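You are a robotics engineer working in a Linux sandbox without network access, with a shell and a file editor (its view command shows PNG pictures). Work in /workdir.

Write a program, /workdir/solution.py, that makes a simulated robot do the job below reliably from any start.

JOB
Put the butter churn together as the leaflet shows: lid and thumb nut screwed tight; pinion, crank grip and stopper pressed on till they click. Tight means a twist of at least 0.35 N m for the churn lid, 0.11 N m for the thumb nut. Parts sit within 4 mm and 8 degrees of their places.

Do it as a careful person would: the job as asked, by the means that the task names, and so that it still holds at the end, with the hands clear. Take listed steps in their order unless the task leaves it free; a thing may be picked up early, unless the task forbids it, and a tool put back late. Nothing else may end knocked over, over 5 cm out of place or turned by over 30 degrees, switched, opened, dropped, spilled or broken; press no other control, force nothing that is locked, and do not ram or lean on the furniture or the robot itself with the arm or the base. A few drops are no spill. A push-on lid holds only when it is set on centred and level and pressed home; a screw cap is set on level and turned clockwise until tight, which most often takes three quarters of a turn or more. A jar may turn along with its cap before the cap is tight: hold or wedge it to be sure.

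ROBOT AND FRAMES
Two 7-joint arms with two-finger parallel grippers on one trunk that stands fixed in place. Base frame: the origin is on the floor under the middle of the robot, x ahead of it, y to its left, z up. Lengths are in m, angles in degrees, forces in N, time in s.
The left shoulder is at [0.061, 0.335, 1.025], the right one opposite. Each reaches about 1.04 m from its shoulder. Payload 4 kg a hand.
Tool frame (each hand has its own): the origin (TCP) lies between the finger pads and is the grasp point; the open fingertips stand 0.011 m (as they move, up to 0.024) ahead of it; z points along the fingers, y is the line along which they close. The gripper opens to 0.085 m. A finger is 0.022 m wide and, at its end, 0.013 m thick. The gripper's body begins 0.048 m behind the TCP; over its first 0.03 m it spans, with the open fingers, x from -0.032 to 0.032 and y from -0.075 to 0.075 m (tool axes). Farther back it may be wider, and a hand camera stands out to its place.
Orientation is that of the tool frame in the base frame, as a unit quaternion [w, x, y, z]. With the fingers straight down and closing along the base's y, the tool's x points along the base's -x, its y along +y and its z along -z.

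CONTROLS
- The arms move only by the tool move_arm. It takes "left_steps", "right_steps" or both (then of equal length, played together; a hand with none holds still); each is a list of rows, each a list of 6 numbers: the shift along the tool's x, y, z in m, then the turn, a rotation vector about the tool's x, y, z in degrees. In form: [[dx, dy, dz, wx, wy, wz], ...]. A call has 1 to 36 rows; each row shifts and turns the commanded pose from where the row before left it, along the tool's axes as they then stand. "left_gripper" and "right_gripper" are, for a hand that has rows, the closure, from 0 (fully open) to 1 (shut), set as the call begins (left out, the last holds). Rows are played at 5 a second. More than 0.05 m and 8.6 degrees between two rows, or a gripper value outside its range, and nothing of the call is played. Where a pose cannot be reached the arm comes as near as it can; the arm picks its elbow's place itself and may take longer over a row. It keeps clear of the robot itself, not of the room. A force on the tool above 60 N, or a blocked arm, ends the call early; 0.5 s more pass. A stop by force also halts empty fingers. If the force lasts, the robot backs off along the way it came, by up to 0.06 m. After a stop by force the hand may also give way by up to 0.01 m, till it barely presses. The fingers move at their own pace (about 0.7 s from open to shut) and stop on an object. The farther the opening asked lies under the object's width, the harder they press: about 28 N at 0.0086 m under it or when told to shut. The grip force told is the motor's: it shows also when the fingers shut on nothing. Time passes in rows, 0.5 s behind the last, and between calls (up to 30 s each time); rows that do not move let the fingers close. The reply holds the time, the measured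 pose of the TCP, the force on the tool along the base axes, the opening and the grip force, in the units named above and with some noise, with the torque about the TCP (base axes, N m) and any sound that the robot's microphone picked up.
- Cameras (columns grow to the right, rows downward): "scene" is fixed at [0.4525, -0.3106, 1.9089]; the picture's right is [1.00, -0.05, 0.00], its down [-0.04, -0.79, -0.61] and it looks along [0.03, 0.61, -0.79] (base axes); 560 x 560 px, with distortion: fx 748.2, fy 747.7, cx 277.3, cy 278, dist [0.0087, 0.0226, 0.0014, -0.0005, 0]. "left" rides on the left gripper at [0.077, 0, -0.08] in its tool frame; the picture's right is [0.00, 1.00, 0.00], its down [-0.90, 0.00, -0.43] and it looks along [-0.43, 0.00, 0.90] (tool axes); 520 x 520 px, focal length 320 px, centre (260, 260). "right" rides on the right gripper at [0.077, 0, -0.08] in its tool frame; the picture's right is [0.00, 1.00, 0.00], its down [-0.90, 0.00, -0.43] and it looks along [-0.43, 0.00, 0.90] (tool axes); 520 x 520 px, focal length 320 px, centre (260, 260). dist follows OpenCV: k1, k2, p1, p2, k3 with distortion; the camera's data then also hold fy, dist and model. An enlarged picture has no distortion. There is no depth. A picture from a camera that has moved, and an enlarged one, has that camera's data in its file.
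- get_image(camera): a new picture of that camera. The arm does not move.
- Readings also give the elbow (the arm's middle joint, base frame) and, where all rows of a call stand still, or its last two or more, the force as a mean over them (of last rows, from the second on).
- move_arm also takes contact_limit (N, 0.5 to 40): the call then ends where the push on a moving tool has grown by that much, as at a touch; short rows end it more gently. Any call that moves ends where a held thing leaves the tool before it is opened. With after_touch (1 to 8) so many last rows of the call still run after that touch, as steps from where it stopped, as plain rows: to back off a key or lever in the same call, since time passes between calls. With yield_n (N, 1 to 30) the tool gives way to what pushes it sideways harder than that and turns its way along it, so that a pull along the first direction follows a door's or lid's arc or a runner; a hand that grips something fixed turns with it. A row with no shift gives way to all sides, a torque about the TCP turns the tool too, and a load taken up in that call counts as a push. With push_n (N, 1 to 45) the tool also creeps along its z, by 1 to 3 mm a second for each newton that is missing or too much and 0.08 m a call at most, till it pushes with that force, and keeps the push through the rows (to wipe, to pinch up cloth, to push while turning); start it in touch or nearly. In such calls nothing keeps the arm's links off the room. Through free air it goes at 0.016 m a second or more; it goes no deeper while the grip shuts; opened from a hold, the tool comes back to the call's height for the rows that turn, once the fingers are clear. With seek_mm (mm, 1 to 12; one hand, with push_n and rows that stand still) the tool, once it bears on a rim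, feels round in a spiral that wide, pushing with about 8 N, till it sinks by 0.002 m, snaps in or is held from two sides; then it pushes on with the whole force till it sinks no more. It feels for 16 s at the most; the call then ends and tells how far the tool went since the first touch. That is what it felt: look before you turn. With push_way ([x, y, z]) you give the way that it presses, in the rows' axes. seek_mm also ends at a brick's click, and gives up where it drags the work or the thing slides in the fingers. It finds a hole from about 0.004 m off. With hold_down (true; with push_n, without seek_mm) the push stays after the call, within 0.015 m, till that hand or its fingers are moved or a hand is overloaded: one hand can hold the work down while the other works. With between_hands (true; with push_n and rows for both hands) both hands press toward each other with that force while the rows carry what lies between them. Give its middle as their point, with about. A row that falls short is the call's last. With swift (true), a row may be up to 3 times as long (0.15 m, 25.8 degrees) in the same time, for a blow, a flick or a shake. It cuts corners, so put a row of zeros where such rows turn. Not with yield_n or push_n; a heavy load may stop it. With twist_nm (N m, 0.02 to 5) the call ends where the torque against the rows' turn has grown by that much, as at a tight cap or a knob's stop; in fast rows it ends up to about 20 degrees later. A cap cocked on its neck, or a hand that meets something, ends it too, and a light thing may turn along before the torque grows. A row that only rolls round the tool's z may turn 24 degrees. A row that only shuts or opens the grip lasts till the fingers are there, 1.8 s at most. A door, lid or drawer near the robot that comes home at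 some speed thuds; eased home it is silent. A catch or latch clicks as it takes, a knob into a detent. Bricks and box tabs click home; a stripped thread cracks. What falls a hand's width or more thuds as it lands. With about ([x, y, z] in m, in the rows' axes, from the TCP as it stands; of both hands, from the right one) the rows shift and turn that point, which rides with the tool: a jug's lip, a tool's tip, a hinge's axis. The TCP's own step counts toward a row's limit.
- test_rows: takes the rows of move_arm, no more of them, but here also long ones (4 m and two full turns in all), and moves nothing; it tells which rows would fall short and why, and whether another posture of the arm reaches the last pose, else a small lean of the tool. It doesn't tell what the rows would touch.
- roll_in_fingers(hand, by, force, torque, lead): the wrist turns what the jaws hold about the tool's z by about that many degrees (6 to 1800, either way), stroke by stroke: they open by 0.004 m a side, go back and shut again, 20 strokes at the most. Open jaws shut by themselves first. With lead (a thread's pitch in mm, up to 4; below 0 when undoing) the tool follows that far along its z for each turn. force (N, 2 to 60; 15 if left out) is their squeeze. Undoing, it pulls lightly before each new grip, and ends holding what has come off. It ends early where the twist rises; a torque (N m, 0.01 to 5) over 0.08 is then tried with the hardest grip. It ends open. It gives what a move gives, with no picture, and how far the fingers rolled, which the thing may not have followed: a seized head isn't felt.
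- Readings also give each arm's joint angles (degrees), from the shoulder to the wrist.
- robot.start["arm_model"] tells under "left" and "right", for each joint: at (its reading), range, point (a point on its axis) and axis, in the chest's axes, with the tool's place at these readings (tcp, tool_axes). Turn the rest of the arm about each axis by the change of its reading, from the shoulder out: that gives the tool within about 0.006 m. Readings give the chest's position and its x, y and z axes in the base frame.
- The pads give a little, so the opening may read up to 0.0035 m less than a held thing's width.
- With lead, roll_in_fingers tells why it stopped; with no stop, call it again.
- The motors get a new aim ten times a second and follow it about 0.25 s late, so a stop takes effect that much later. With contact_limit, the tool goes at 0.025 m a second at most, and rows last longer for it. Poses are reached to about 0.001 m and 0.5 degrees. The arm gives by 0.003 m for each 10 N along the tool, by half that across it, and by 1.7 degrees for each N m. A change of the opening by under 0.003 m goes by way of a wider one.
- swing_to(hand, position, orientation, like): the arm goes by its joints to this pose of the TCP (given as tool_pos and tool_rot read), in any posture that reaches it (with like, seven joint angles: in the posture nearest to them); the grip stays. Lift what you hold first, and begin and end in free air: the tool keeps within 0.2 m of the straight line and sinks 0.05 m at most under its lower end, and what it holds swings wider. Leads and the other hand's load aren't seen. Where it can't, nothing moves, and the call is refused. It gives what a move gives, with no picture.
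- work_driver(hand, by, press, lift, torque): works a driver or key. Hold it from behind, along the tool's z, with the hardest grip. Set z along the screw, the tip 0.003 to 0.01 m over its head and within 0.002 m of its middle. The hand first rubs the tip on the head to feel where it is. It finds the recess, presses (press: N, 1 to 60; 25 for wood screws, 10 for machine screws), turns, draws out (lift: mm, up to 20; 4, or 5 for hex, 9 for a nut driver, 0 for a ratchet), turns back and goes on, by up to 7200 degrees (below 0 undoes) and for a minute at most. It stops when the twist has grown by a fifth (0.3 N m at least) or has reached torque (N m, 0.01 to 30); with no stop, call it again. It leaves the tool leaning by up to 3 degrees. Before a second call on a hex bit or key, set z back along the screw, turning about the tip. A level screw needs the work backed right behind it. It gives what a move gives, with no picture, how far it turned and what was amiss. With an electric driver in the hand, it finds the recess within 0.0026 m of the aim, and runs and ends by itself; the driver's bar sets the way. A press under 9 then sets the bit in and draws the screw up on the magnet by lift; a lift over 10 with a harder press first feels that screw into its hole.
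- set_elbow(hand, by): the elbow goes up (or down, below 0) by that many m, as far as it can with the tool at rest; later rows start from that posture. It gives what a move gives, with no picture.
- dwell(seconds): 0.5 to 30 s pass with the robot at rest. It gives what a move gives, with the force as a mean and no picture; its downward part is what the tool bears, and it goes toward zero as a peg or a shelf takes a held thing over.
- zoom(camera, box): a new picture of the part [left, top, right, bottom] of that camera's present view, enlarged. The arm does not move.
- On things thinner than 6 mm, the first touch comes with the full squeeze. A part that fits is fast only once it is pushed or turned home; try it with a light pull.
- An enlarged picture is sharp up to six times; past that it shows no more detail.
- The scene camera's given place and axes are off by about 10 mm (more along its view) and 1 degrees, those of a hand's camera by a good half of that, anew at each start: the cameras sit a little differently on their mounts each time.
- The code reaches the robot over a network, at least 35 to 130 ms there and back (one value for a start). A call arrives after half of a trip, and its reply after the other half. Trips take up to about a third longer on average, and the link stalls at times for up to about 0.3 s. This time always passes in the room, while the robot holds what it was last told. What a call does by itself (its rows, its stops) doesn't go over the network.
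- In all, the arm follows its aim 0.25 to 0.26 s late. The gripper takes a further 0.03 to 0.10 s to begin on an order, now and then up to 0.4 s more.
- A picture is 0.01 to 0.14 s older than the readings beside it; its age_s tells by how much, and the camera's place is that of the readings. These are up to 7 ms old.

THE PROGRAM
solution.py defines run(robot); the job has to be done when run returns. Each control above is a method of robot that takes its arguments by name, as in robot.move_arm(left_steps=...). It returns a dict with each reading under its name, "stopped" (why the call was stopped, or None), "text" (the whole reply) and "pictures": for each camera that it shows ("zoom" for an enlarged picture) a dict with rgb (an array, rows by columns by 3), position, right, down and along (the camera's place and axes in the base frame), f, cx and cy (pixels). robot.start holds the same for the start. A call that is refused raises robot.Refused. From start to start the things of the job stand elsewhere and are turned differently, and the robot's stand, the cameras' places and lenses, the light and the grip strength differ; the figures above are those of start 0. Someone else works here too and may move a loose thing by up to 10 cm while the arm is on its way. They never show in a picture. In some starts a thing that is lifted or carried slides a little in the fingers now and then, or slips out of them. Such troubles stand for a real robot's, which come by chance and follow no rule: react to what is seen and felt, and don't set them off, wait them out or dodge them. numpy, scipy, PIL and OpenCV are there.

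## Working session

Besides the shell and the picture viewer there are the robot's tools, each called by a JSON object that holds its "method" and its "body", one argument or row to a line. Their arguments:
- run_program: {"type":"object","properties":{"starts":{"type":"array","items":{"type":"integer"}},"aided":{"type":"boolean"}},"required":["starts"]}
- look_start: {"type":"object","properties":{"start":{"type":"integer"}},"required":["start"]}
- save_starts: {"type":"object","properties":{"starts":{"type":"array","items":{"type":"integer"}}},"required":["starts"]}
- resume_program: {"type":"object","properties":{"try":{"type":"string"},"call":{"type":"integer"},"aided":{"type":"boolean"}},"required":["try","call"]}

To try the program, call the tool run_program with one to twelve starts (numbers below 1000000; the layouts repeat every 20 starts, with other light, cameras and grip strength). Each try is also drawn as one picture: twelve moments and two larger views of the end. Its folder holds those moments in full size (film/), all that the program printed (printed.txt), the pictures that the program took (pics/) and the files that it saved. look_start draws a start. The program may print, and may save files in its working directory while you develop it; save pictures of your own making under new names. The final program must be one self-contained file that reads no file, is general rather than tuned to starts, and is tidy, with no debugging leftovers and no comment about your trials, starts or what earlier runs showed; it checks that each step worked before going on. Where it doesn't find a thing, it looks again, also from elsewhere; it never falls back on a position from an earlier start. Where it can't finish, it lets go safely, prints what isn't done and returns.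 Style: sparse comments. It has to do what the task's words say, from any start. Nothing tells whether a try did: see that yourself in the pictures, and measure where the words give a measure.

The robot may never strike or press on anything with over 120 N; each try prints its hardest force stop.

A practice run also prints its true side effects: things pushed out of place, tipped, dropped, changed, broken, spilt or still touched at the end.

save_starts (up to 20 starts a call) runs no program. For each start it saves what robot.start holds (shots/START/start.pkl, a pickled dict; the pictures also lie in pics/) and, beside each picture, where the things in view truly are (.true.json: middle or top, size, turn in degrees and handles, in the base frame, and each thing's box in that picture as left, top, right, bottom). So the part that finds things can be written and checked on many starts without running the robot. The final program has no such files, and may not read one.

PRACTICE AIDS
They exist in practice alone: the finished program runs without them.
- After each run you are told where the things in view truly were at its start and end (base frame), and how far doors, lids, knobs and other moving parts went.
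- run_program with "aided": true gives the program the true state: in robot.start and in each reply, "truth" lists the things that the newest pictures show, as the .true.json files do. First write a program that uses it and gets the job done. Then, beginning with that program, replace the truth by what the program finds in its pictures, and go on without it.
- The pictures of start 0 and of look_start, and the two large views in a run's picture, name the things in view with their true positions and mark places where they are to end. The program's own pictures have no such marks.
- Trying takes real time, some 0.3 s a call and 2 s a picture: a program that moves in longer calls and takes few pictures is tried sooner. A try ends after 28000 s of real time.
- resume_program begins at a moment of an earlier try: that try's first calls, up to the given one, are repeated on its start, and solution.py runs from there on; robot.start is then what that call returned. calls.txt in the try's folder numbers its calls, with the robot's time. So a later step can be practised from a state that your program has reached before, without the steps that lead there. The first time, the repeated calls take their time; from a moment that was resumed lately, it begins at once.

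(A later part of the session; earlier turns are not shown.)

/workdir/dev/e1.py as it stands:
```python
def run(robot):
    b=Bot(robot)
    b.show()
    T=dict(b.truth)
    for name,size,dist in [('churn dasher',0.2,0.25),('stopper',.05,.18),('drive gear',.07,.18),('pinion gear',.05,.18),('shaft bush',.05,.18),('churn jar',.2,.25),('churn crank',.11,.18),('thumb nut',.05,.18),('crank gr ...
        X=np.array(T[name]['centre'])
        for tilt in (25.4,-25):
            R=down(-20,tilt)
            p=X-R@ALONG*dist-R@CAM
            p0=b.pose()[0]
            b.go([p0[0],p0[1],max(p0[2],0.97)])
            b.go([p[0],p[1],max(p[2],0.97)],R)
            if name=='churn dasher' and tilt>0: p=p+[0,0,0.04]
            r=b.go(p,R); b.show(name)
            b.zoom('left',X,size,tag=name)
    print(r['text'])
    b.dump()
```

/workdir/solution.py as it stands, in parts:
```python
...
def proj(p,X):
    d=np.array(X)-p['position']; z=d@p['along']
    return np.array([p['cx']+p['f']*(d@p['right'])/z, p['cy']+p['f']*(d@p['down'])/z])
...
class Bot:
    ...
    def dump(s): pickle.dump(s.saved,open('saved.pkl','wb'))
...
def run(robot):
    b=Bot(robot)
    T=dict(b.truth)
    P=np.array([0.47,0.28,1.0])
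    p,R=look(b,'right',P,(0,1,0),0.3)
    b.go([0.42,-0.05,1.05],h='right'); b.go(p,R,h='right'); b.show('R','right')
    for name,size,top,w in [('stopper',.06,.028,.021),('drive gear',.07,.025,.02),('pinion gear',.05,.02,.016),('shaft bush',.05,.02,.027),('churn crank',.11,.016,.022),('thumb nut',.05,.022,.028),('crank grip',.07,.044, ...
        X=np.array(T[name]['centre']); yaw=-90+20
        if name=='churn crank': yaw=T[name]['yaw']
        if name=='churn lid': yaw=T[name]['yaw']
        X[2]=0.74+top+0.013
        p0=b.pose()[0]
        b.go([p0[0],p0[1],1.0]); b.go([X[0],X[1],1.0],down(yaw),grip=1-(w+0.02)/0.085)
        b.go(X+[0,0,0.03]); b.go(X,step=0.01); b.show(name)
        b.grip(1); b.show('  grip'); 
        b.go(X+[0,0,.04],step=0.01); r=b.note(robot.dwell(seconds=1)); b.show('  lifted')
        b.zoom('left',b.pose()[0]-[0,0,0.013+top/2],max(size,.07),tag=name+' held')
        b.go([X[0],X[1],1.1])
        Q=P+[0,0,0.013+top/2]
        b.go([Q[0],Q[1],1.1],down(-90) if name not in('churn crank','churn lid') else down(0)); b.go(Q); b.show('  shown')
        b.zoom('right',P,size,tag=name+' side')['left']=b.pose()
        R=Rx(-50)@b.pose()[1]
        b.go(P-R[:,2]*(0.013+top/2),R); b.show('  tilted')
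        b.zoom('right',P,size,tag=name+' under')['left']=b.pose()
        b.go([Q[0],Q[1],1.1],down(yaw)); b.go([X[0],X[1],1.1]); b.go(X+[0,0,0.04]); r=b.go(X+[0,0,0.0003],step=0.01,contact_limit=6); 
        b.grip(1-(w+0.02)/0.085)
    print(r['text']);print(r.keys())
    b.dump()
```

View /workdir/v/c0.png

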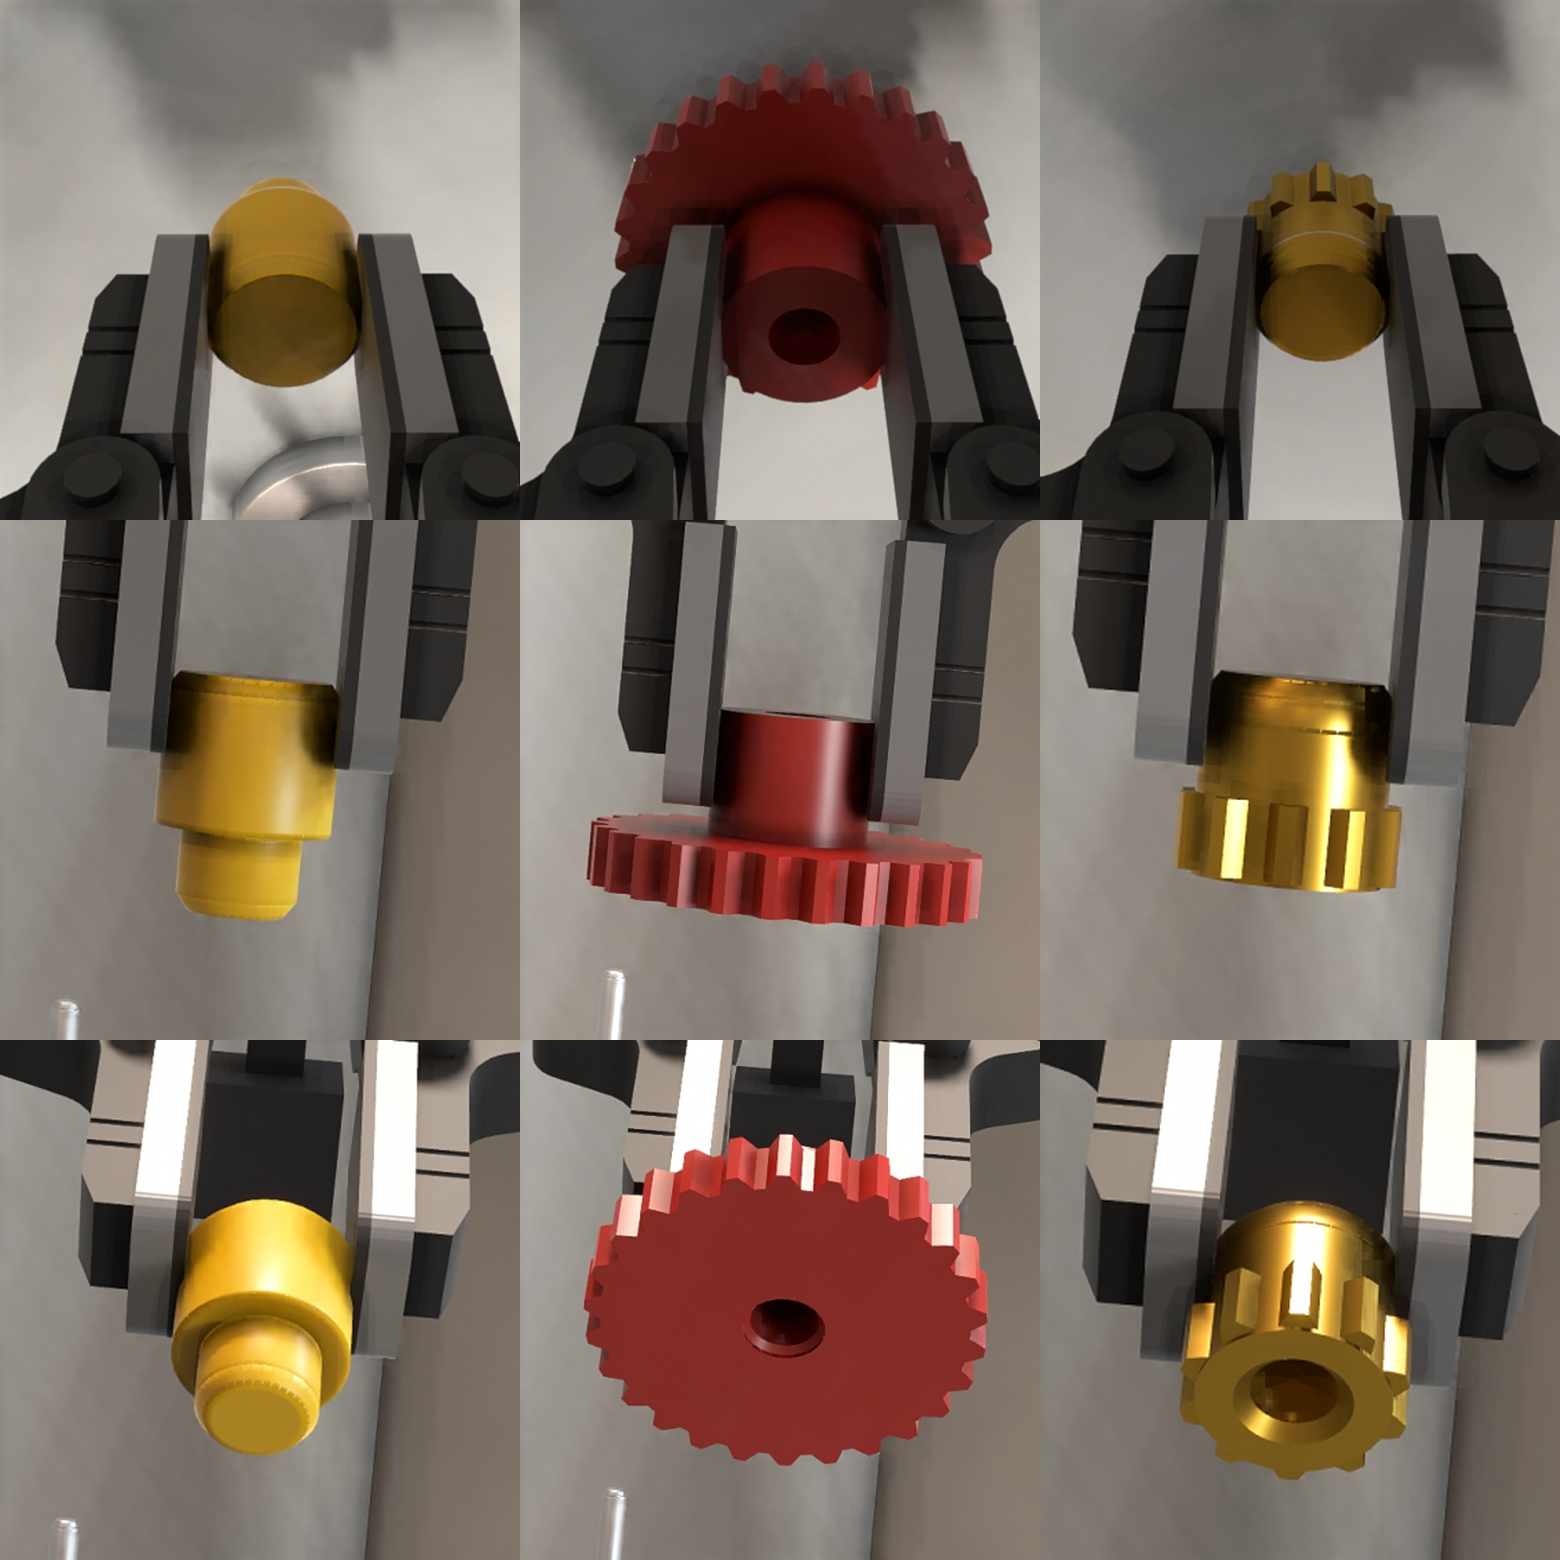

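View /workdir/v/c9.png

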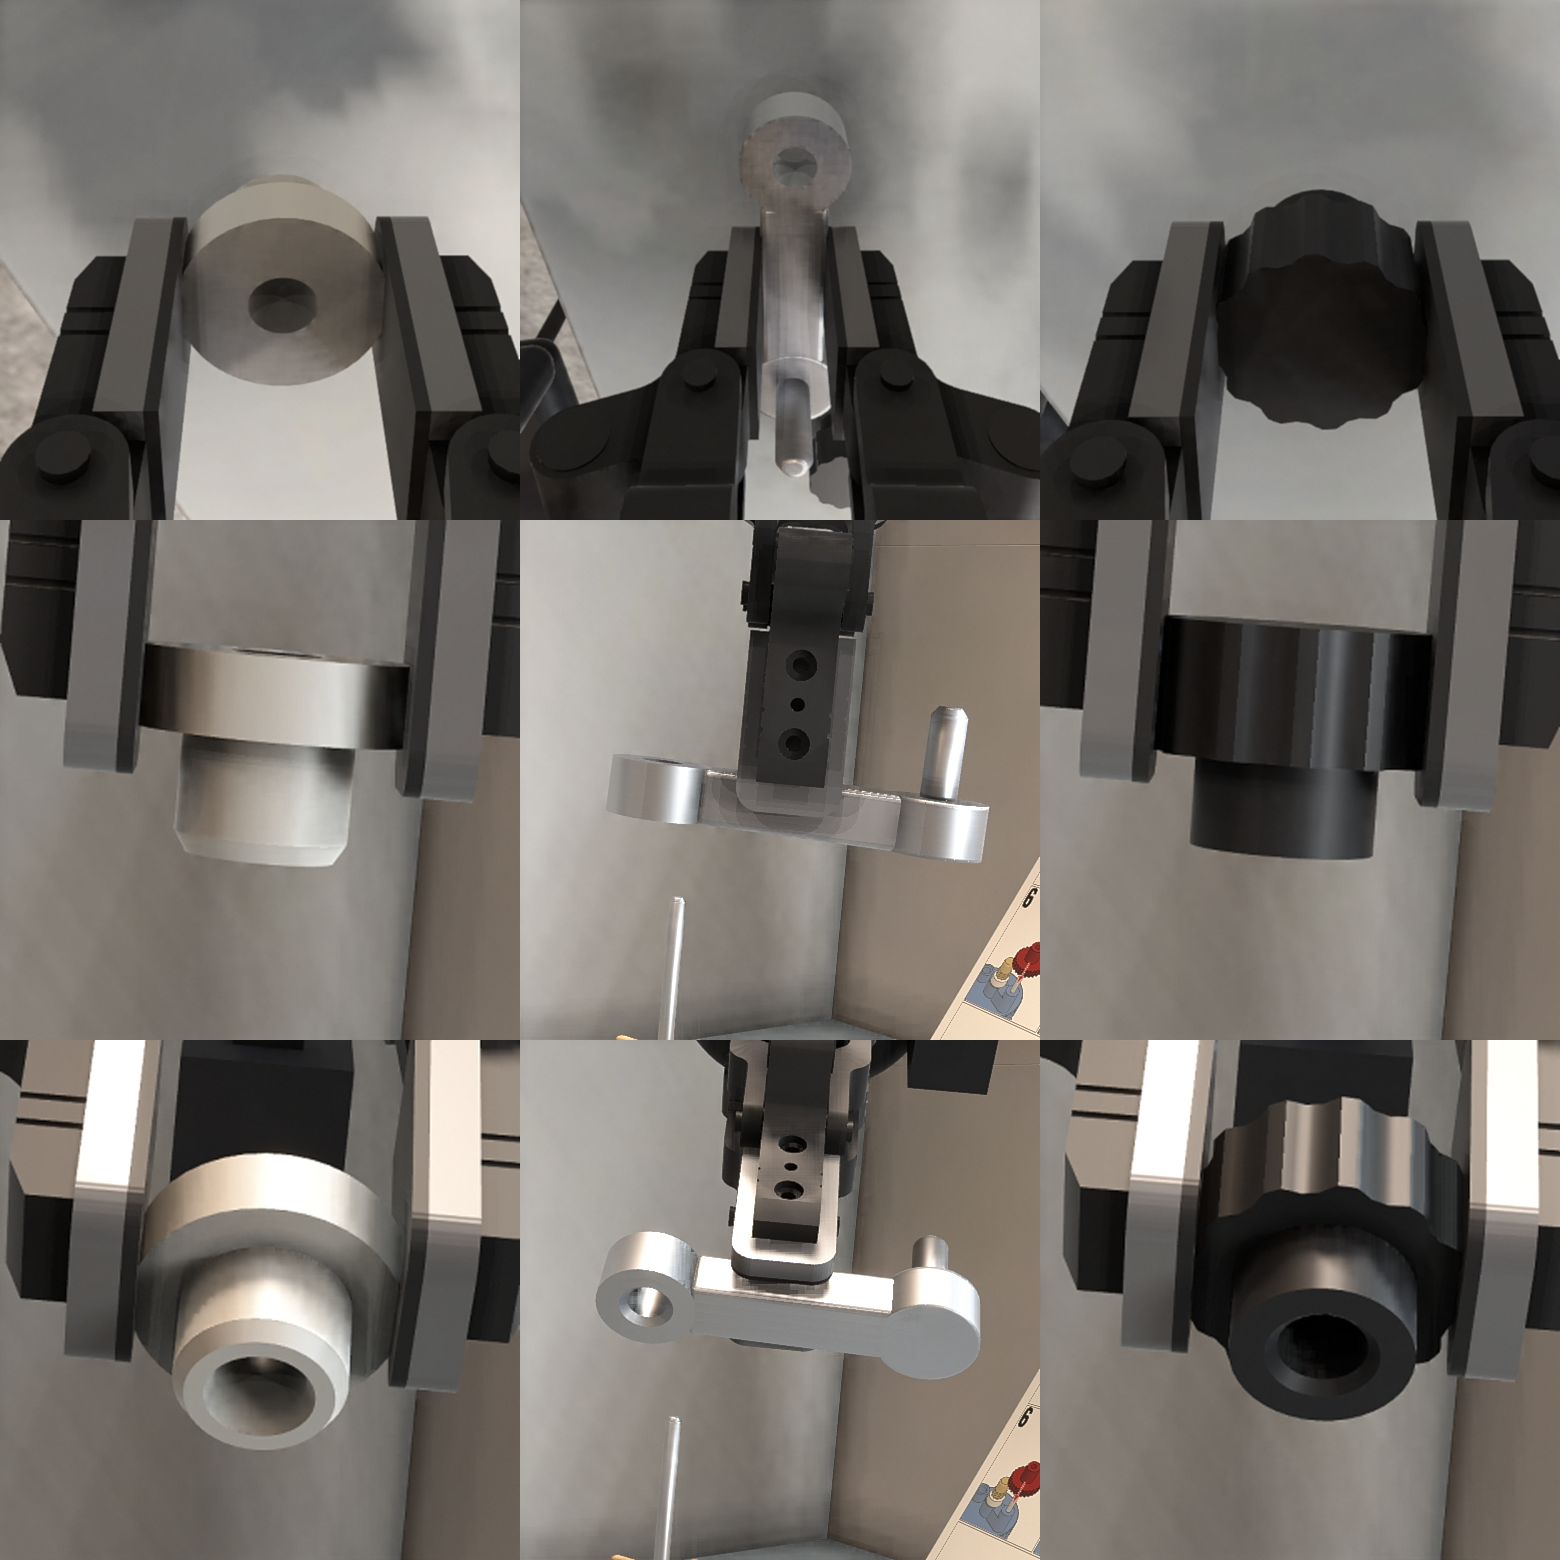

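View /workdir/v/c18.png

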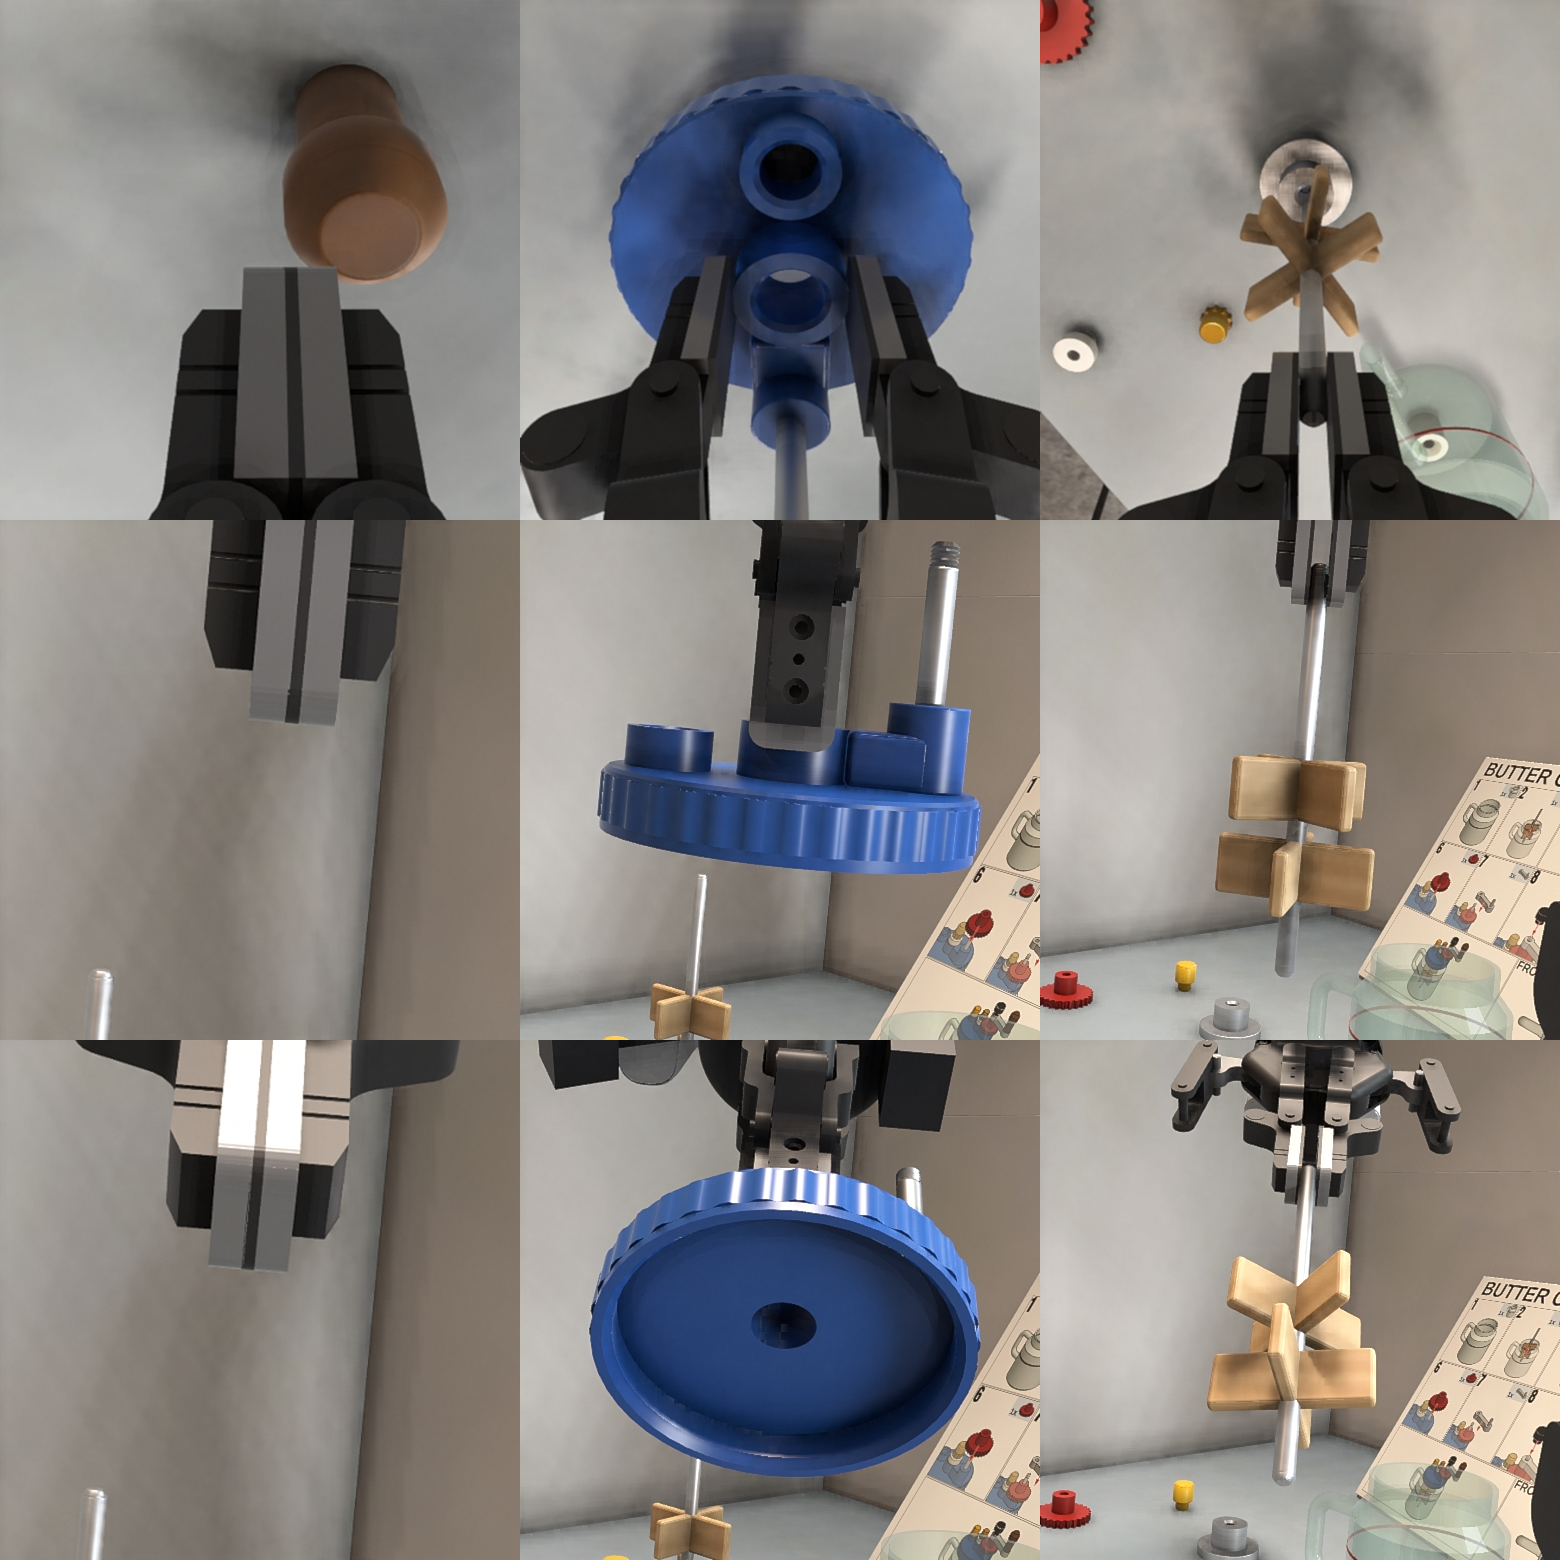

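```bash
cd /workdir
cat > dev/a_geom.py <<'E'
"""Puts the butter churn together with the left hand, in the leaflet's order."""
import cv2
import numpy as np
from scipy.optimize import least_squares
from scipy.spatial.transform import Rotation

MM = 0.001
UP = np.array([0.0, 0.0, 1.0])


# ---------------------------------------------------------------- geometry

def turn(axis, degrees):
    return Rotation.from_rotvec(np.asarray(axis, float) * degrees, degrees=True).as_matrix()


def spin(degrees):
    return turn(UP, degrees)


def wrap(angle, period=360.0):
    return (angle + period / 2) % period - period / 2


def unit(v):
    return v / np.linalg.norm(v, axis=-1, keepdims=True)


def bearing(v):
    return float(np.degrees(np.arctan2(v[1], v[0])))


def angle_between(a, b):
    return float(np.degrees(np.arccos(np.clip(unit(a) @ unit(b), -1, 1))))


class Pose:
    def __init__(self, p=(0, 0, 0), R=None):
        self.p = np.array(p, float)
        self.R = np.eye(3) if R is None else np.array(R, float)

    def __matmul__(self, other):
        return Pose(self.p + self.R @ other.p, self.R @ other.R)

    def __call__(self, points):
        return np.asarray(points) @ self.R.T + self.p

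    def inv(self):
        return Pose(-self.R.T @ self.p, self.R.T)

    def shifted(self, d):
        return Pose(self.p + d, self.R)

    def raised(self, dz):
        return self.shifted(UP * dz)

    def at_height(self, z):
        return self.raised(z - self.p[2])

    def turned(self, R, pivot):
        return Pose(pivot + R @ (self.p - pivot), R @ self.R)

    @property
    def axis(self):
        return self.R[:, 2]

    @property
    def yaw(self):
        return bearing(self.R[:, 0])

    @property
    def tilt(self):
        return angle_between(self.axis, UP)


def small_move(v):
    return Pose(v[:3], Rotation.from_rotvec(v[3:]).as_matrix())


E
cat > dev/b_shapes.py <<'E'
# ------------------------------------------------------------------ shapes

def line_samples(a, b, gap):
    n = max(1, int(np.linalg.norm(b - a) / gap + 0.5))
    s = (np.arange(n)[:, None] + 0.5) / n
    return a + s * (b - a), np.tile(unit(b - a), (n, 1))


class Lathe:
    """A turned solid. Outline and bore are (radius, height) lists in mm, from the bottom up."""

    def __init__(self, outline, bore=(), at=(0, 0, 0), R=None, clear=False, smooth=False):
        self.outline = np.array(outline, float) * MM
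        self.bore = np.array(bore, float).reshape(-1, 2) * MM
        self.pose = Pose(np.array(at) * MM, R)
        self.clear, self.smooth = clear, smooth

    def contains(self, P):
        r, z = np.hypot(P[..., 0], P[..., 1]), P[..., 2]
        hit = r < np.interp(z, self.outline[:, 1], self.outline[:, 0], 0, 0)
        if len(self.bore):
            hit &= r >= np.interp(z, self.bore[:, 1], self.bore[:, 0], 0, 0)
        return hit

    def rings(self, gap, profile):
        for r, z in profile:
            a = np.linspace(0, 2 * np.pi, max(10, int(2 * np.pi * r / gap)), endpoint=False)
            c, s = np.cos(a), np.sin(a)
            yield np.column_stack([r * c, r * s, z + 0 * a]), np.column_stack([-s, c, 0 * a])

    def skin(self, gap):
        return np.vstack([p for p, _ in self.rings(gap, self.outline)])

    def edges(self, eye, gap):
        if not self.smooth:
            yield from self.rings(gap, np.vstack([self.outline, self.bore]))
        away = max(np.hypot(eye[0], eye[1]), 1e-6)
        for (r0, z0), (r1, z1) in zip(self.outline, self.outline[1:]):
            if z1 - z0 < 1e-4:
                continue
            cos = (r0 + (r1 - r0) / (z1 - z0) * (eye[2] - z0)) / away
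            for side in (-1, 1) if abs(cos) < 1 else ():
                a = np.arctan2(eye[1], eye[0]) + side * np.arccos(cos)
                d = np.array([np.cos(a), np.sin(a), 0])
                yield line_samples(r0 * d + z0 * UP, r1 * d + z1 * UP, gap)


class Prism:
    """A star-shaped polygon in mm, drawn up between two heights."""

    def __init__(self, corners, z0, z1, at=(0, 0, 0), R=None, bore=0, upright_edges=True):
        self.corners = np.column_stack([np.array(corners, float) * MM, np.zeros(len(corners))])
        self.z, self.bore = (z0 * MM, z1 * MM), bore * MM
        self.pose = Pose(np.array(at) * MM, R)
        self.clear, self.upright_edges = False, upright_edges
        rim = np.vstack([np.linspace(a, b, 30, endpoint=False) for a, b in self.sides()])
        angles = np.arctan2(rim[:, 1], rim[:, 0])
        self.radius = np.interp(np.linspace(-np.pi, np.pi, 1441), angles,
                                np.hypot(rim[:, 0], rim[:, 1]), period=2 * np.pi)

    def sides(self):
        return zip(self.corners, np.roll(self.corners, -1, axis=0))

    def contains(self, P):
        hit = (P[..., 2] > self.z[0]) & (P[..., 2] < self.z[1])
        x, y = P[hit][:, 0], P[hit][:, 1]
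        r = np.hypot(x, y)
        hit[hit] = (r < self.radius[(np.arctan2(y, x) * 720 / np.pi + 720.5).astype(int)]) & (r >= self.bore)
        return hit

    def skin(self, gap):
        return np.vstack([self.corners + z * UP for z in self.z])

    def edges(self, eye, gap):
        for a, b in self.sides():
            for z in self.z:
                yield line_samples(a + z * UP, b + z * UP, gap)
            if self.upright_edges:
                yield line_samples(a + self.z[0] * UP, a + self.z[1] * UP, 2 * gap)


def box(length, width, z0, z1, at=(0, 0, 0), R=None):
    x, y = length / 2, width / 2
    return Prism([(x, y), (-x, y), (-x, -y), (x, -y)], z0, z1, at, R)


def cog(count, root, tip, foot, crest, z0, z1, bore=0):
    """A toothed disc; foot and crest are a tooth's widths as shares of the pitch."""
    tooth = ((-foot, root), (-crest, tip), (crest, tip), (foot, root))
    polar = [(2 * np.pi * (k + share / 2) / count, r) for k in range(count) for share, r in tooth]
    return Prism([(r * np.cos(a), r * np.sin(a)) for a, r in polar], z0, z1, bore=bore, upright_edges=False)


class Shape:
    """Solids that make up one thing; it looks the same after a turn by `period` degrees (0: round)."""

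    def __init__(self, solids, period=0):
        self.solids, self.period = solids, period
        self.skin = np.vstack([s.pose(s.skin(3 * MM)) for s in solids])
        self.middle = (self.skin.min(0) + self.skin.max(0)) / 2
        self.reach = np.linalg.norm(self.skin - self.middle, axis=1).max()
        self.height = self.skin[:, 2].max()

    def contains(self, P):
        hit = np.zeros(P.shape[:-1], bool)
        near = np.linalg.norm(P - self.middle, axis=-1) < self.reach
        Q = P[near]
        hit[near] = np.any([s.contains(s.pose.inv()(Q)) for s in self.solids if not s.clear], axis=0)
        return hit

    def hides(self, P, eye, start=0.7 * MM):
        length = min(np.linalg.norm(P - self.middle, axis=1).max() + self.reach, 0.25)
        steps = start + length * np.linspace(0, 1, 60) ** 1.7
        return self.contains(P[:, None] + unit(eye - P)[:, None] * steps[:, None]).any(axis=1)

    def edges(self, eye, gap):
        """Points and directions of the edges that show from `eye`, in the shape's own frame."""
        found = [(s.pose(p), t @ s.pose.R.T) for s in self.solids for p, t in s.edges(s.pose.inv()(eye), gap)]
        P, T = (np.vstack(part) for part in zip(*found))
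        shown = ~self.hides(P + unit(eye - P) * 0.3 * MM + 0.1 * MM * unit(P - self.middle), eye)
        return P[shown], T[shown]


E
cat > dev/geo.py <<'E'
# parametrised models for offline geometry fitting
G0=dict(
 stopper=dict(rp=7.3,c0=1.6,hp=10,R=10.55,H=28,c=1.8,ch=1.8),
 pinion=dict(R=9.35,H=20,c=1.6,ch=1.6,rt=11.1,ht=8,foot=.55,crest=.25),
 bush=dict(rp=8.7,hp=12,R=13.4,H=20,rb=4.3),
 gear=dict(root=25,rt=27,ht=8,R=11,H=25,rb=4.4,foot=.7,crest=.25),
 nut=dict(rc=9,hc=8,root=13.2,rt=14.1,H=22,foot=.9,crest=.35),
 crank=dict(R=11,R2=10.5,H=12,H2=12,L=60,rb=4.3,w=14,z0=0.5,z1=11.5,rp=3.7,HP=32,c=1),
 grip=dict(rs=9.5,h1=24,h2=30,h3=37,R=13,rt=8,H=44),
 lid=dict(R=50.2,H=18,c=1.3,rc=15,hc=33,bc=9,cc=1.5,xs=34,rs=12.3,hs=29,bs=7.5,xp=36.5,rq=11,hq=41,rp=4,HP=85,w=20,hr=32),
 dasher=dict(r=4,H=162,L=62,w=6,a0=26,a1=50,b0=58,b1=82),
 block=dict(R=28,h=8,r=14,H=28),
 jar=dict(R=56,zr=62,rb=11,zb=25,rk=7.5,rh=4.5,zk=21,ro=46,ri=42,H=125),
)
def make(n,g):
    g=type('g',(),g)
    if n=='stopper': return Shape([Lathe([(g.rp-g.c0,0),(g.rp,g.c0),(g.rp,g.hp),(g.R,g.hp),(g.R,g.H-g.ch),(g.R-g.c,g.H)])])
    if n=='pinion': return Shape([Lathe([(g.R,0),(g.R,g.H-g.ch),(g.R-g.c,g.H)],[(5.7,0),(4.1,1.6),(4.1,12)]),cog(10,g.R,g.rt,g.foot,g.crest,0,g.ht,6)],36)
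    if n=='bush': return Shape([Lathe([(g.rp-1.5,0),(g.rp,1.5),(g.rp,g.hp),(g.R,g.hp),(g.R,g.H)],[(5.8,0),(g.rb,1.5),(g.rb,g.H)])])
    if n=='gear': return Shape([Lathe([(g.R,g.ht),(g.R,g.H)],[(g.rb,g.ht),(g.rb,g.H)]),cog(30,g.root,g.rt,g.foot,g.crest,0,g.ht,g.rb)],12)
    if n=='nut': return Shape([Lathe([(g.rc,0),(g.rc,g.hc)],[(5.5,0),(4,1.5),(4,g.hc)]),cog(12,g.root,g.rt,g.foot,g.crest,g.hc,g.H)],30)
    if n=='crank': return Shape([Lathe([(g.R,0),(g.R,g.H)],[(5.3,0),(g.rb,1),(g.rb,g.H)]),Lathe([(g.R2,0),(g.R2,g.H2),(g.rp,g.H2),(g.rp,g.HP-g.c),(g.rp-g.c,g.HP)],at=(g.L,0,0)),box(g.L-14,g.w,g.z0,g.z1,at=(g.L/2,0,0))],360)
    if n=='grip': return Shape([Lathe([(g.rs,0),(g.rs,g.h1),(g.R,g.h2),(g.R,g.h3),(g.rt,g.H)])])
    if n=='lid': return Shape([Lathe([(g.R,0),(g.R,g.H-g.c),(g.R-g.c,g.H),(g.rc,g.H),(g.rc,g.hc)],[(47,0),(47,13),(g.bc,13),(g.bc,g.hc-g.cc),(g.bc+g.cc,g.hc)]),
        Lathe([(g.rs,g.H),(g.rs,g.hs)],[(g.bs,g.H),(g.bs,g.hs-g.cc),(g.bs+g.cc,g.hs)],at=(-g.xs,0,0)),
        Lathe([(g.rq,g.H),(g.rq,g.hq),(g.rp,g.hq),(g.rp,g.HP-1),(g.rp-1,g.HP)],at=(g.xp,0,0)),box(20,g.w,g.H,g.hr,at=(25,0,0))],360)
    if n=='dasher': return Shape([Lathe([(g.r-1,0),(g.r,1),(g.r,g.H-1),(g.r-1,g.H)])]+[box(g.L,g.w,*z,R=spin(a)) for z,a in(((g.a0,g.a1),0),((g.a0,g.a1),90),((g.b0,g.b1),45),((g.b0,g.b1),135))],90)
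    if n=='block': return Shape([Lathe([(g.R,0),(g.R,g.h),(g.r,g.h),(g.r,g.H)],[(4.5,8),(4.5,g.H)])])
    if n=='jar': return Shape([Lathe([(g.rb,5),(g.rb,g.zb)],[(g.rh,5),(g.rh,g.zk),(g.rk,g.zb)]),Lathe([(g.R,g.zr)],clear=True),Lathe([(g.ro,g.H)],[(g.ri,g.H)],clear=True)])
E
cat > dev/c_vision.py <<'E'
# ------------------------------------------------------------------ vision

class View:
    """A picture with its camera's pose, corrected by the mounting error `mount`."""

    def __init__(self, picture, mount=None):
        self.told = Pose(picture["position"], Rotation.from_matrix(
            np.column_stack([picture[k] for k in ("right", "down", "along")])).as_matrix())
        self.pose = self.told @ (mount or Pose())
        self.f, self.centre = picture["f"], np.array([picture["cx"], picture["cy"]]) - 0.5
        self.rgb = np.asarray(picture["rgb"], np.float32)
        self.size = np.array(self.rgb.shape[1::-1])
        self.tone = np.log(cv2.GaussianBlur(self.rgb, (0, 0), 0.9) + 25)
        self.screens = []

    def project(self, X):
        C = (np.asarray(X) - self.pose.p) @ self.pose.R
        return self.centre + self.f * C[..., :2] / np.maximum(C[..., 2:], 1e-3)

    def rays(self, U):
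        U = (np.asarray(U, float) - self.centre) / self.f
        return np.concatenate([U, np.ones_like(U[..., :1])], axis=-1) @ self.pose.R.T

    def on_plane(self, U, z):
        d = self.rays(U)
        return self.pose.p + d * (z - self.pose.p[2]) / d[..., 2:]

    def scale(self, X):
        return self.f / ((X - self.pose.p) @ self.pose.axis)

    def sample(self, image, U):
        flat = np.asarray(U, np.float32).reshape(-1, U.shape[-2], 2)
        out = cv2.remap(image, flat, None, cv2.INTER_LINEAR, borderMode=cv2.BORDER_REPLICATE)
        return out.reshape(U.shape[:-1] + image.shape[2:])

    def sees(self, X, margin=3):
        U = self.project(X)
        seen = ((U > margin) & (U < self.size - 1 - margin)).all(axis=1)
        for shape, pose in self.screens:
            back = pose.inv()
            seen &= ~shape.hides(back(X), back(self.pose.p))
        return seen

    def outline(self, shape, pose, gap):
        """The shape's edges as they should show: points in its frame, pixels and pixel normals."""
        P, T = shape.edges(pose.inv()(self.pose.p), gap)
        X = pose(P)
        U = self.project(X)
        along = self.project(pose(P + 1e-4 * T)) - U
        keep = self.sees(X) & (np.linalg.norm(along, axis=1) > 2e-5 * self.scale(X))
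        return P[keep], U[keep], unit(along[keep])[:, ::-1] * [1, -1]

    def contrast(self, U, N, span):
        """Edge strength along each normal, at whole pixels from -span to span."""
        steps = np.arange(-span - 1, span + 2)[:, None]
        line = U[:, None] + N[:, None] * steps
        side = N[:, None, ::-1] * [1.5, -1.5]
        tone = sum(self.sample(self.tone, line + k * side) for k in (-1, 0, 1)) / 3
        change = (tone[:, 2:] - tone[:, :-2]) / 2
        grey = change.mean(axis=2, keepdims=True)
        return np.sqrt(grey[..., 0] ** 2 + 2 * ((change - grey) ** 2).sum(axis=2))

    def match(self, U, N, width):
        """For each edge point the offset to the likeliest edge near it, and that edge's weight."""
        span = int(2.5 * width) + 2
        g = self.contrast(U, N, span)
        offsets = np.arange(1 - span, span)
        peak = (g[:, 1:-1] >= g[:, :-2]) & (g[:, 1:-1] > g[:, 2:])
        strength = g[:, 1:-1] ** 2 / (g[:, 1:-1] ** 2 + EDGE_CONTRAST ** 2) * peak
        best = np.argmax(strength * g[:, 1:-1] ** 0.3 * np.exp(-0.5 * (offsets / width) ** 2), axis=1)
        i = np.arange(len(U))
        a, b, c = g[i, best], g[i, best + 1], g[i, best + 2]
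        return offsets[best] + np.clip(0.5 * (c - a) / (2 * b - a - c + 1e-9), -0.5, 0.5), strength[i, best]


EDGE_CONTRAST = 0.015


class Fit:
    def __init__(self, pose, score, matches=()):
        self.pose, self.score, self.matches = pose, score, matches


def edge_gap(shape):
    return max(1.2 * MM, shape.reach / 25)


def refine(views, shape, pose, freedom, axes=None, widths=(1.5, 0.8, 0.4, 0.3)):
    """Pull the shape's edges onto the pictures' edges.

    `freedom` is how far it may be off along and about `axes` (mm, degrees); widths are in mm.
    """
    sigma = np.concatenate([np.multiply(freedom[:3], MM), np.radians(freedom[3:])])
    axes = np.eye(3) if axes is None else axes
    total, score, matches = np.zeros(6), 0.0, []
    for width in widths:
        pivot = pose(shape.middle)
        rows, gaps, weights, spreads, matches = [], [], [], [], []
        for view in views:
            P, U, N = view.outline(shape, pose, edge_gap(shape))
            if len(P) < 12:
                continue
            X = pose(P)
            spread = max(width * MM * view.scale(pivot), 1.2)
            offset, weight = view.match(U, N, spread)
            pull = np.column_stack([((view.project(X + 1e-5 * a) - U) * N).sum(axis=1) / 1e-5 for a in np.eye(3)])
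            rows.append(np.hstack([pull @ axes, np.cross(X - pivot, pull) @ axes]) * sigma)
            gaps.append(offset)
            weights.append(weight)
            spreads.append(np.full(len(P), spread))
            matches.append((view, P, U + N * offset[:, None], N, weight))
        if not rows:
            return Fit(pose, 0.0)
        J, gap, weight, spread = np.vstack(rows), *map(np.concatenate, (gaps, weights, spreads))
        step = np.zeros(6)
        for _ in range(6):
            w = weight / (1 + ((gap - J @ step) / (0.6 * spread)) ** 2) / (2 * spread) ** 2
            step = np.linalg.solve(J.T @ (J * w[:, None]) + np.eye(6), J.T @ (w * gap) - total)
        total += step
        move = step * sigma
        pose = pose.turned(Rotation.from_rotvec(axes @ move[3:]).as_matrix(), pivot).shifted(axes @ move[:3])
        score = float(np.mean(weight * np.exp(-0.5 * ((gap - J @ step) / (0.8 * spread)) ** 2)))
    return Fit(pose, score, matches)


def slide(view, shape, pose, reach, axes=None):
    """Try the shape's outline at every shift within `reach` along the first two `axes`."""
    axes = np.eye(3) if axes is None else axes
    P, U, N = view.outline(shape, pose, 1.6 * edge_gap(shape))
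    if len(P) < 12:
        return Fit(pose, 0.0)
    middle = pose(shape.middle)
    pitch = max(0.5 * MM, 1 / view.scale(middle), reach / 25)
    ticks = np.arange(-int(reach / pitch), int(reach / pitch) + 1) * pitch
    shifts = np.dstack(np.meshgrid(ticks, ticks)).reshape(-1, 2) @ axes[:, :2].T
    pixels = view.project(pose(P)[None] + shifts[:, None])
    field = view.sample(view.edge_field(pitch * view.scale(middle)), pixels)
    across = np.column_stack([N[:, 0] ** 2 - N[:, 1] ** 2, 2 * N[:, 0] * N[:, 1]])
    scores = (field * across).sum(axis=2).mean(axis=1)
    return Fit(pose.shifted(shifts[np.argmax(scores)]), float(scores.max()))


E
python3 - <<'E'
s=open('/workdir/dev/c_vision.py').read()
s=s.replace('''    def match(self, U, N, width):''','''    def edge_field(self, pitch):
        """Edge directions as doubled angles, their length the edge's weight, spread over `pitch` pixels."""
        pitch = max(1, round(pitch))
        if pitch not in self.fields:
            dx, dy = (cv2.Sobel(self.tone, cv2.CV_32F, *d) / 8 for d in ((1, 0), (0, 1)))
            dx, dy = (np.dstack([d.mean(axis=2), 1.4 * (d - d.mean(axis=2, keepdims=True))]) for d in (dx, dy))
            xx, yy, xy = (dx * dx).sum(axis=2), (dy * dy).sum(axis=2), (dx * dy).sum(axis=2)
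            field = np.dstack([xx - yy, 2 * xy]) / (xx + yy + (1.5 * EDGE_CONTRAST) ** 2)[..., None]
            self.fields[pitch] = cv2.GaussianBlur(field.astype(np.float32), (0, 0), 0.5 * pitch)
        return self.fields[pitch]

    def match(self, U, N, width):''').replace("self.screens = []","self.screens, self.fields = [], {}")
open('/workdir/dev/c_vision.py','w').write(s)
E
cat > dev/off.py <<'E'
import pickle,sys,time,os
for f in ['a_geom','b_shapes','c_vision','geo']: exec(open(f'/workdir/dev/{f}.py').read())
np.set_printoptions(precision=4, suppress=True, linewidth=160)
NAMES={'stopper':'stopper','drive gear':'gear','pinion gear':'pinion','shaft bush':'bush','churn jar':'jar','churn crank':'crank','thumb nut':'nut','crank grip':'grip','churn lid':'lid','churn dasher':'dasher','dasher block':'block'}
def draw(view,items,k=1):
    im=cv2.resize(view.rgb[:,:,::-1].astype('uint8'),None,fx=k,fy=k).copy()
    for shape,pose in items:
        P,U,N=view.outline(shape,pose,edge_gap(shape))
        for u in U: cv2.circle(im,tuple(((u+.5)*k-.5).round().astype(int)),1,(0,255,0),-1)
    return im
def sheet(ims,path,cols=4,size=None):
    ims=[cv2.resize(i,(size,size),interpolation=cv2.INTER_AREA) if size else i for i in ims]
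    while len(ims)%cols: ims.append(ims[0]*0)
    cv2.imwrite(path,np.vstack([np.hstack(ims[i:i+cols]) for i in range(0,len(ims),cols)]))
def truepose(t):
    n=NAMES[t['name']]; R=spin(t['yaw']); p=np.array([*t['centre'][:2],t['foot_top_z'][0]])
    if n=='crank': p-=R[:,0]*.030
    if n=='jar': p+=R[:,0]*.0265
    return Pose(p,R)
E
cat > dev/t1.py <<'E'
exec(open('/workdir/dev/off.py').read())
S=pickle.load(open('/workdir/runs/004_start0/saved.pkl','rb'))
ims=[];out=[]
for s in S:
    n=NAMES[s['tag']]; sh=make(n,G0[n]); v=View(s); p=truepose(s['truth'][s['tag']])
    t=time.time()
    ys=[0] if sh.period in(0,360) else np.arange(0,sh.period,min(sh.period/6,5))
    f=max((slide(v,sh,p@Pose(R=spin(y)),.01) for y in ys),key=lambda f:f.score)
    t1=time.time()
    g=refine([v],sh,f.pose,(5,5,3,0,0,10 if sh.period else 0))
    print(n,round(f.score,2),round(g.score,2),(g.pose.p-p.p)*1000,round(g.pose.yaw-p.yaw,1),round(t1-t,2),round(time.time()-t1,2))
    ims.append(draw(v,[(sh,g.pose)]));out.append(g.pose)
pickle.dump([(p.p,p.R) for p in out],open('/workdir/v/init.pkl','wb'))
sheet(ims,'/workdir/v/a.png',5,400)
E
python3 dev/t1.py
```

```text
dasher 0.73 0.79 [ 4.1246  2.1057 -2.498 ] -0.1 0.7 0.05
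dasher 0.57 0.61 [11.3214 -0.9001 -2.0886] 0.1 0.96 0.06
stopper 0.62 0.67 [ 4.4682  2.0544 -2.1218] 0.0 0.08 0.02
stopper 0.66 0.83 [ 7.9345  0.4746 -3.8618] 0.0 0.12 0.03
gear 0.15 0.45 [ 4.0005  1.2025 -4.7613] 7.8 0.35 0.1
gear 0.24 0.52 [ 6.7283  0.1692 -2.8022] 7.8 0.55 0.1
pinion 0.59 0.82 [ 3.7416  1.5314 -3.8353] -0.1 0.26 0.04
pinion 0.54 0.75 [ 6.7348  0.573  -0.874 ] 0.1 0.29 0.05
bush 0.51 0.96 [ 3.6945  0.3926 -3.0596] 0.0 0.08 0.02
bush 0.51 0.89 [ 6.5338  0.9279 -0.2824] 0.0 0.09 0.03
jar 0.39 0.36 [ 1.6638  3.7983 -0.6157] 0.0 0.12 0.03
jar 0.2 0.27 [ 2.7663 -0.0513  0.4877] 0.0 0.11 0.03
crank 0.46 0.47 [ 4.3231  1.4242 -3.6393] 0.3 0.11 0.04
crank 0.59 0.56 [ 6.9423  0.9299 -1.3609] 0.0 0.11 0.05
nut 0.26 0.54 [ 4.3102  1.1865 -3.7836] -0.2 0.21 0.07
nut 0.31 0.7 [ 8.1897  0.4468 -2.7131] 0.1 0.23 0.06
grip 0.54 0.55 [3.374  2.1468 1.2325] 0.0 0.1 0.03
grip 0.48 0.49 [4.7886 1.1766 0.2742] 0.0 0.1 0.04
lid 0.72 0.62 [5.4146 0.8259 0.867 ] 0.7 0.17 0.08
lid 0.66 0.5 [ 5.3205  1.2539 -1.4115] 0.6 0.18 0.09
```

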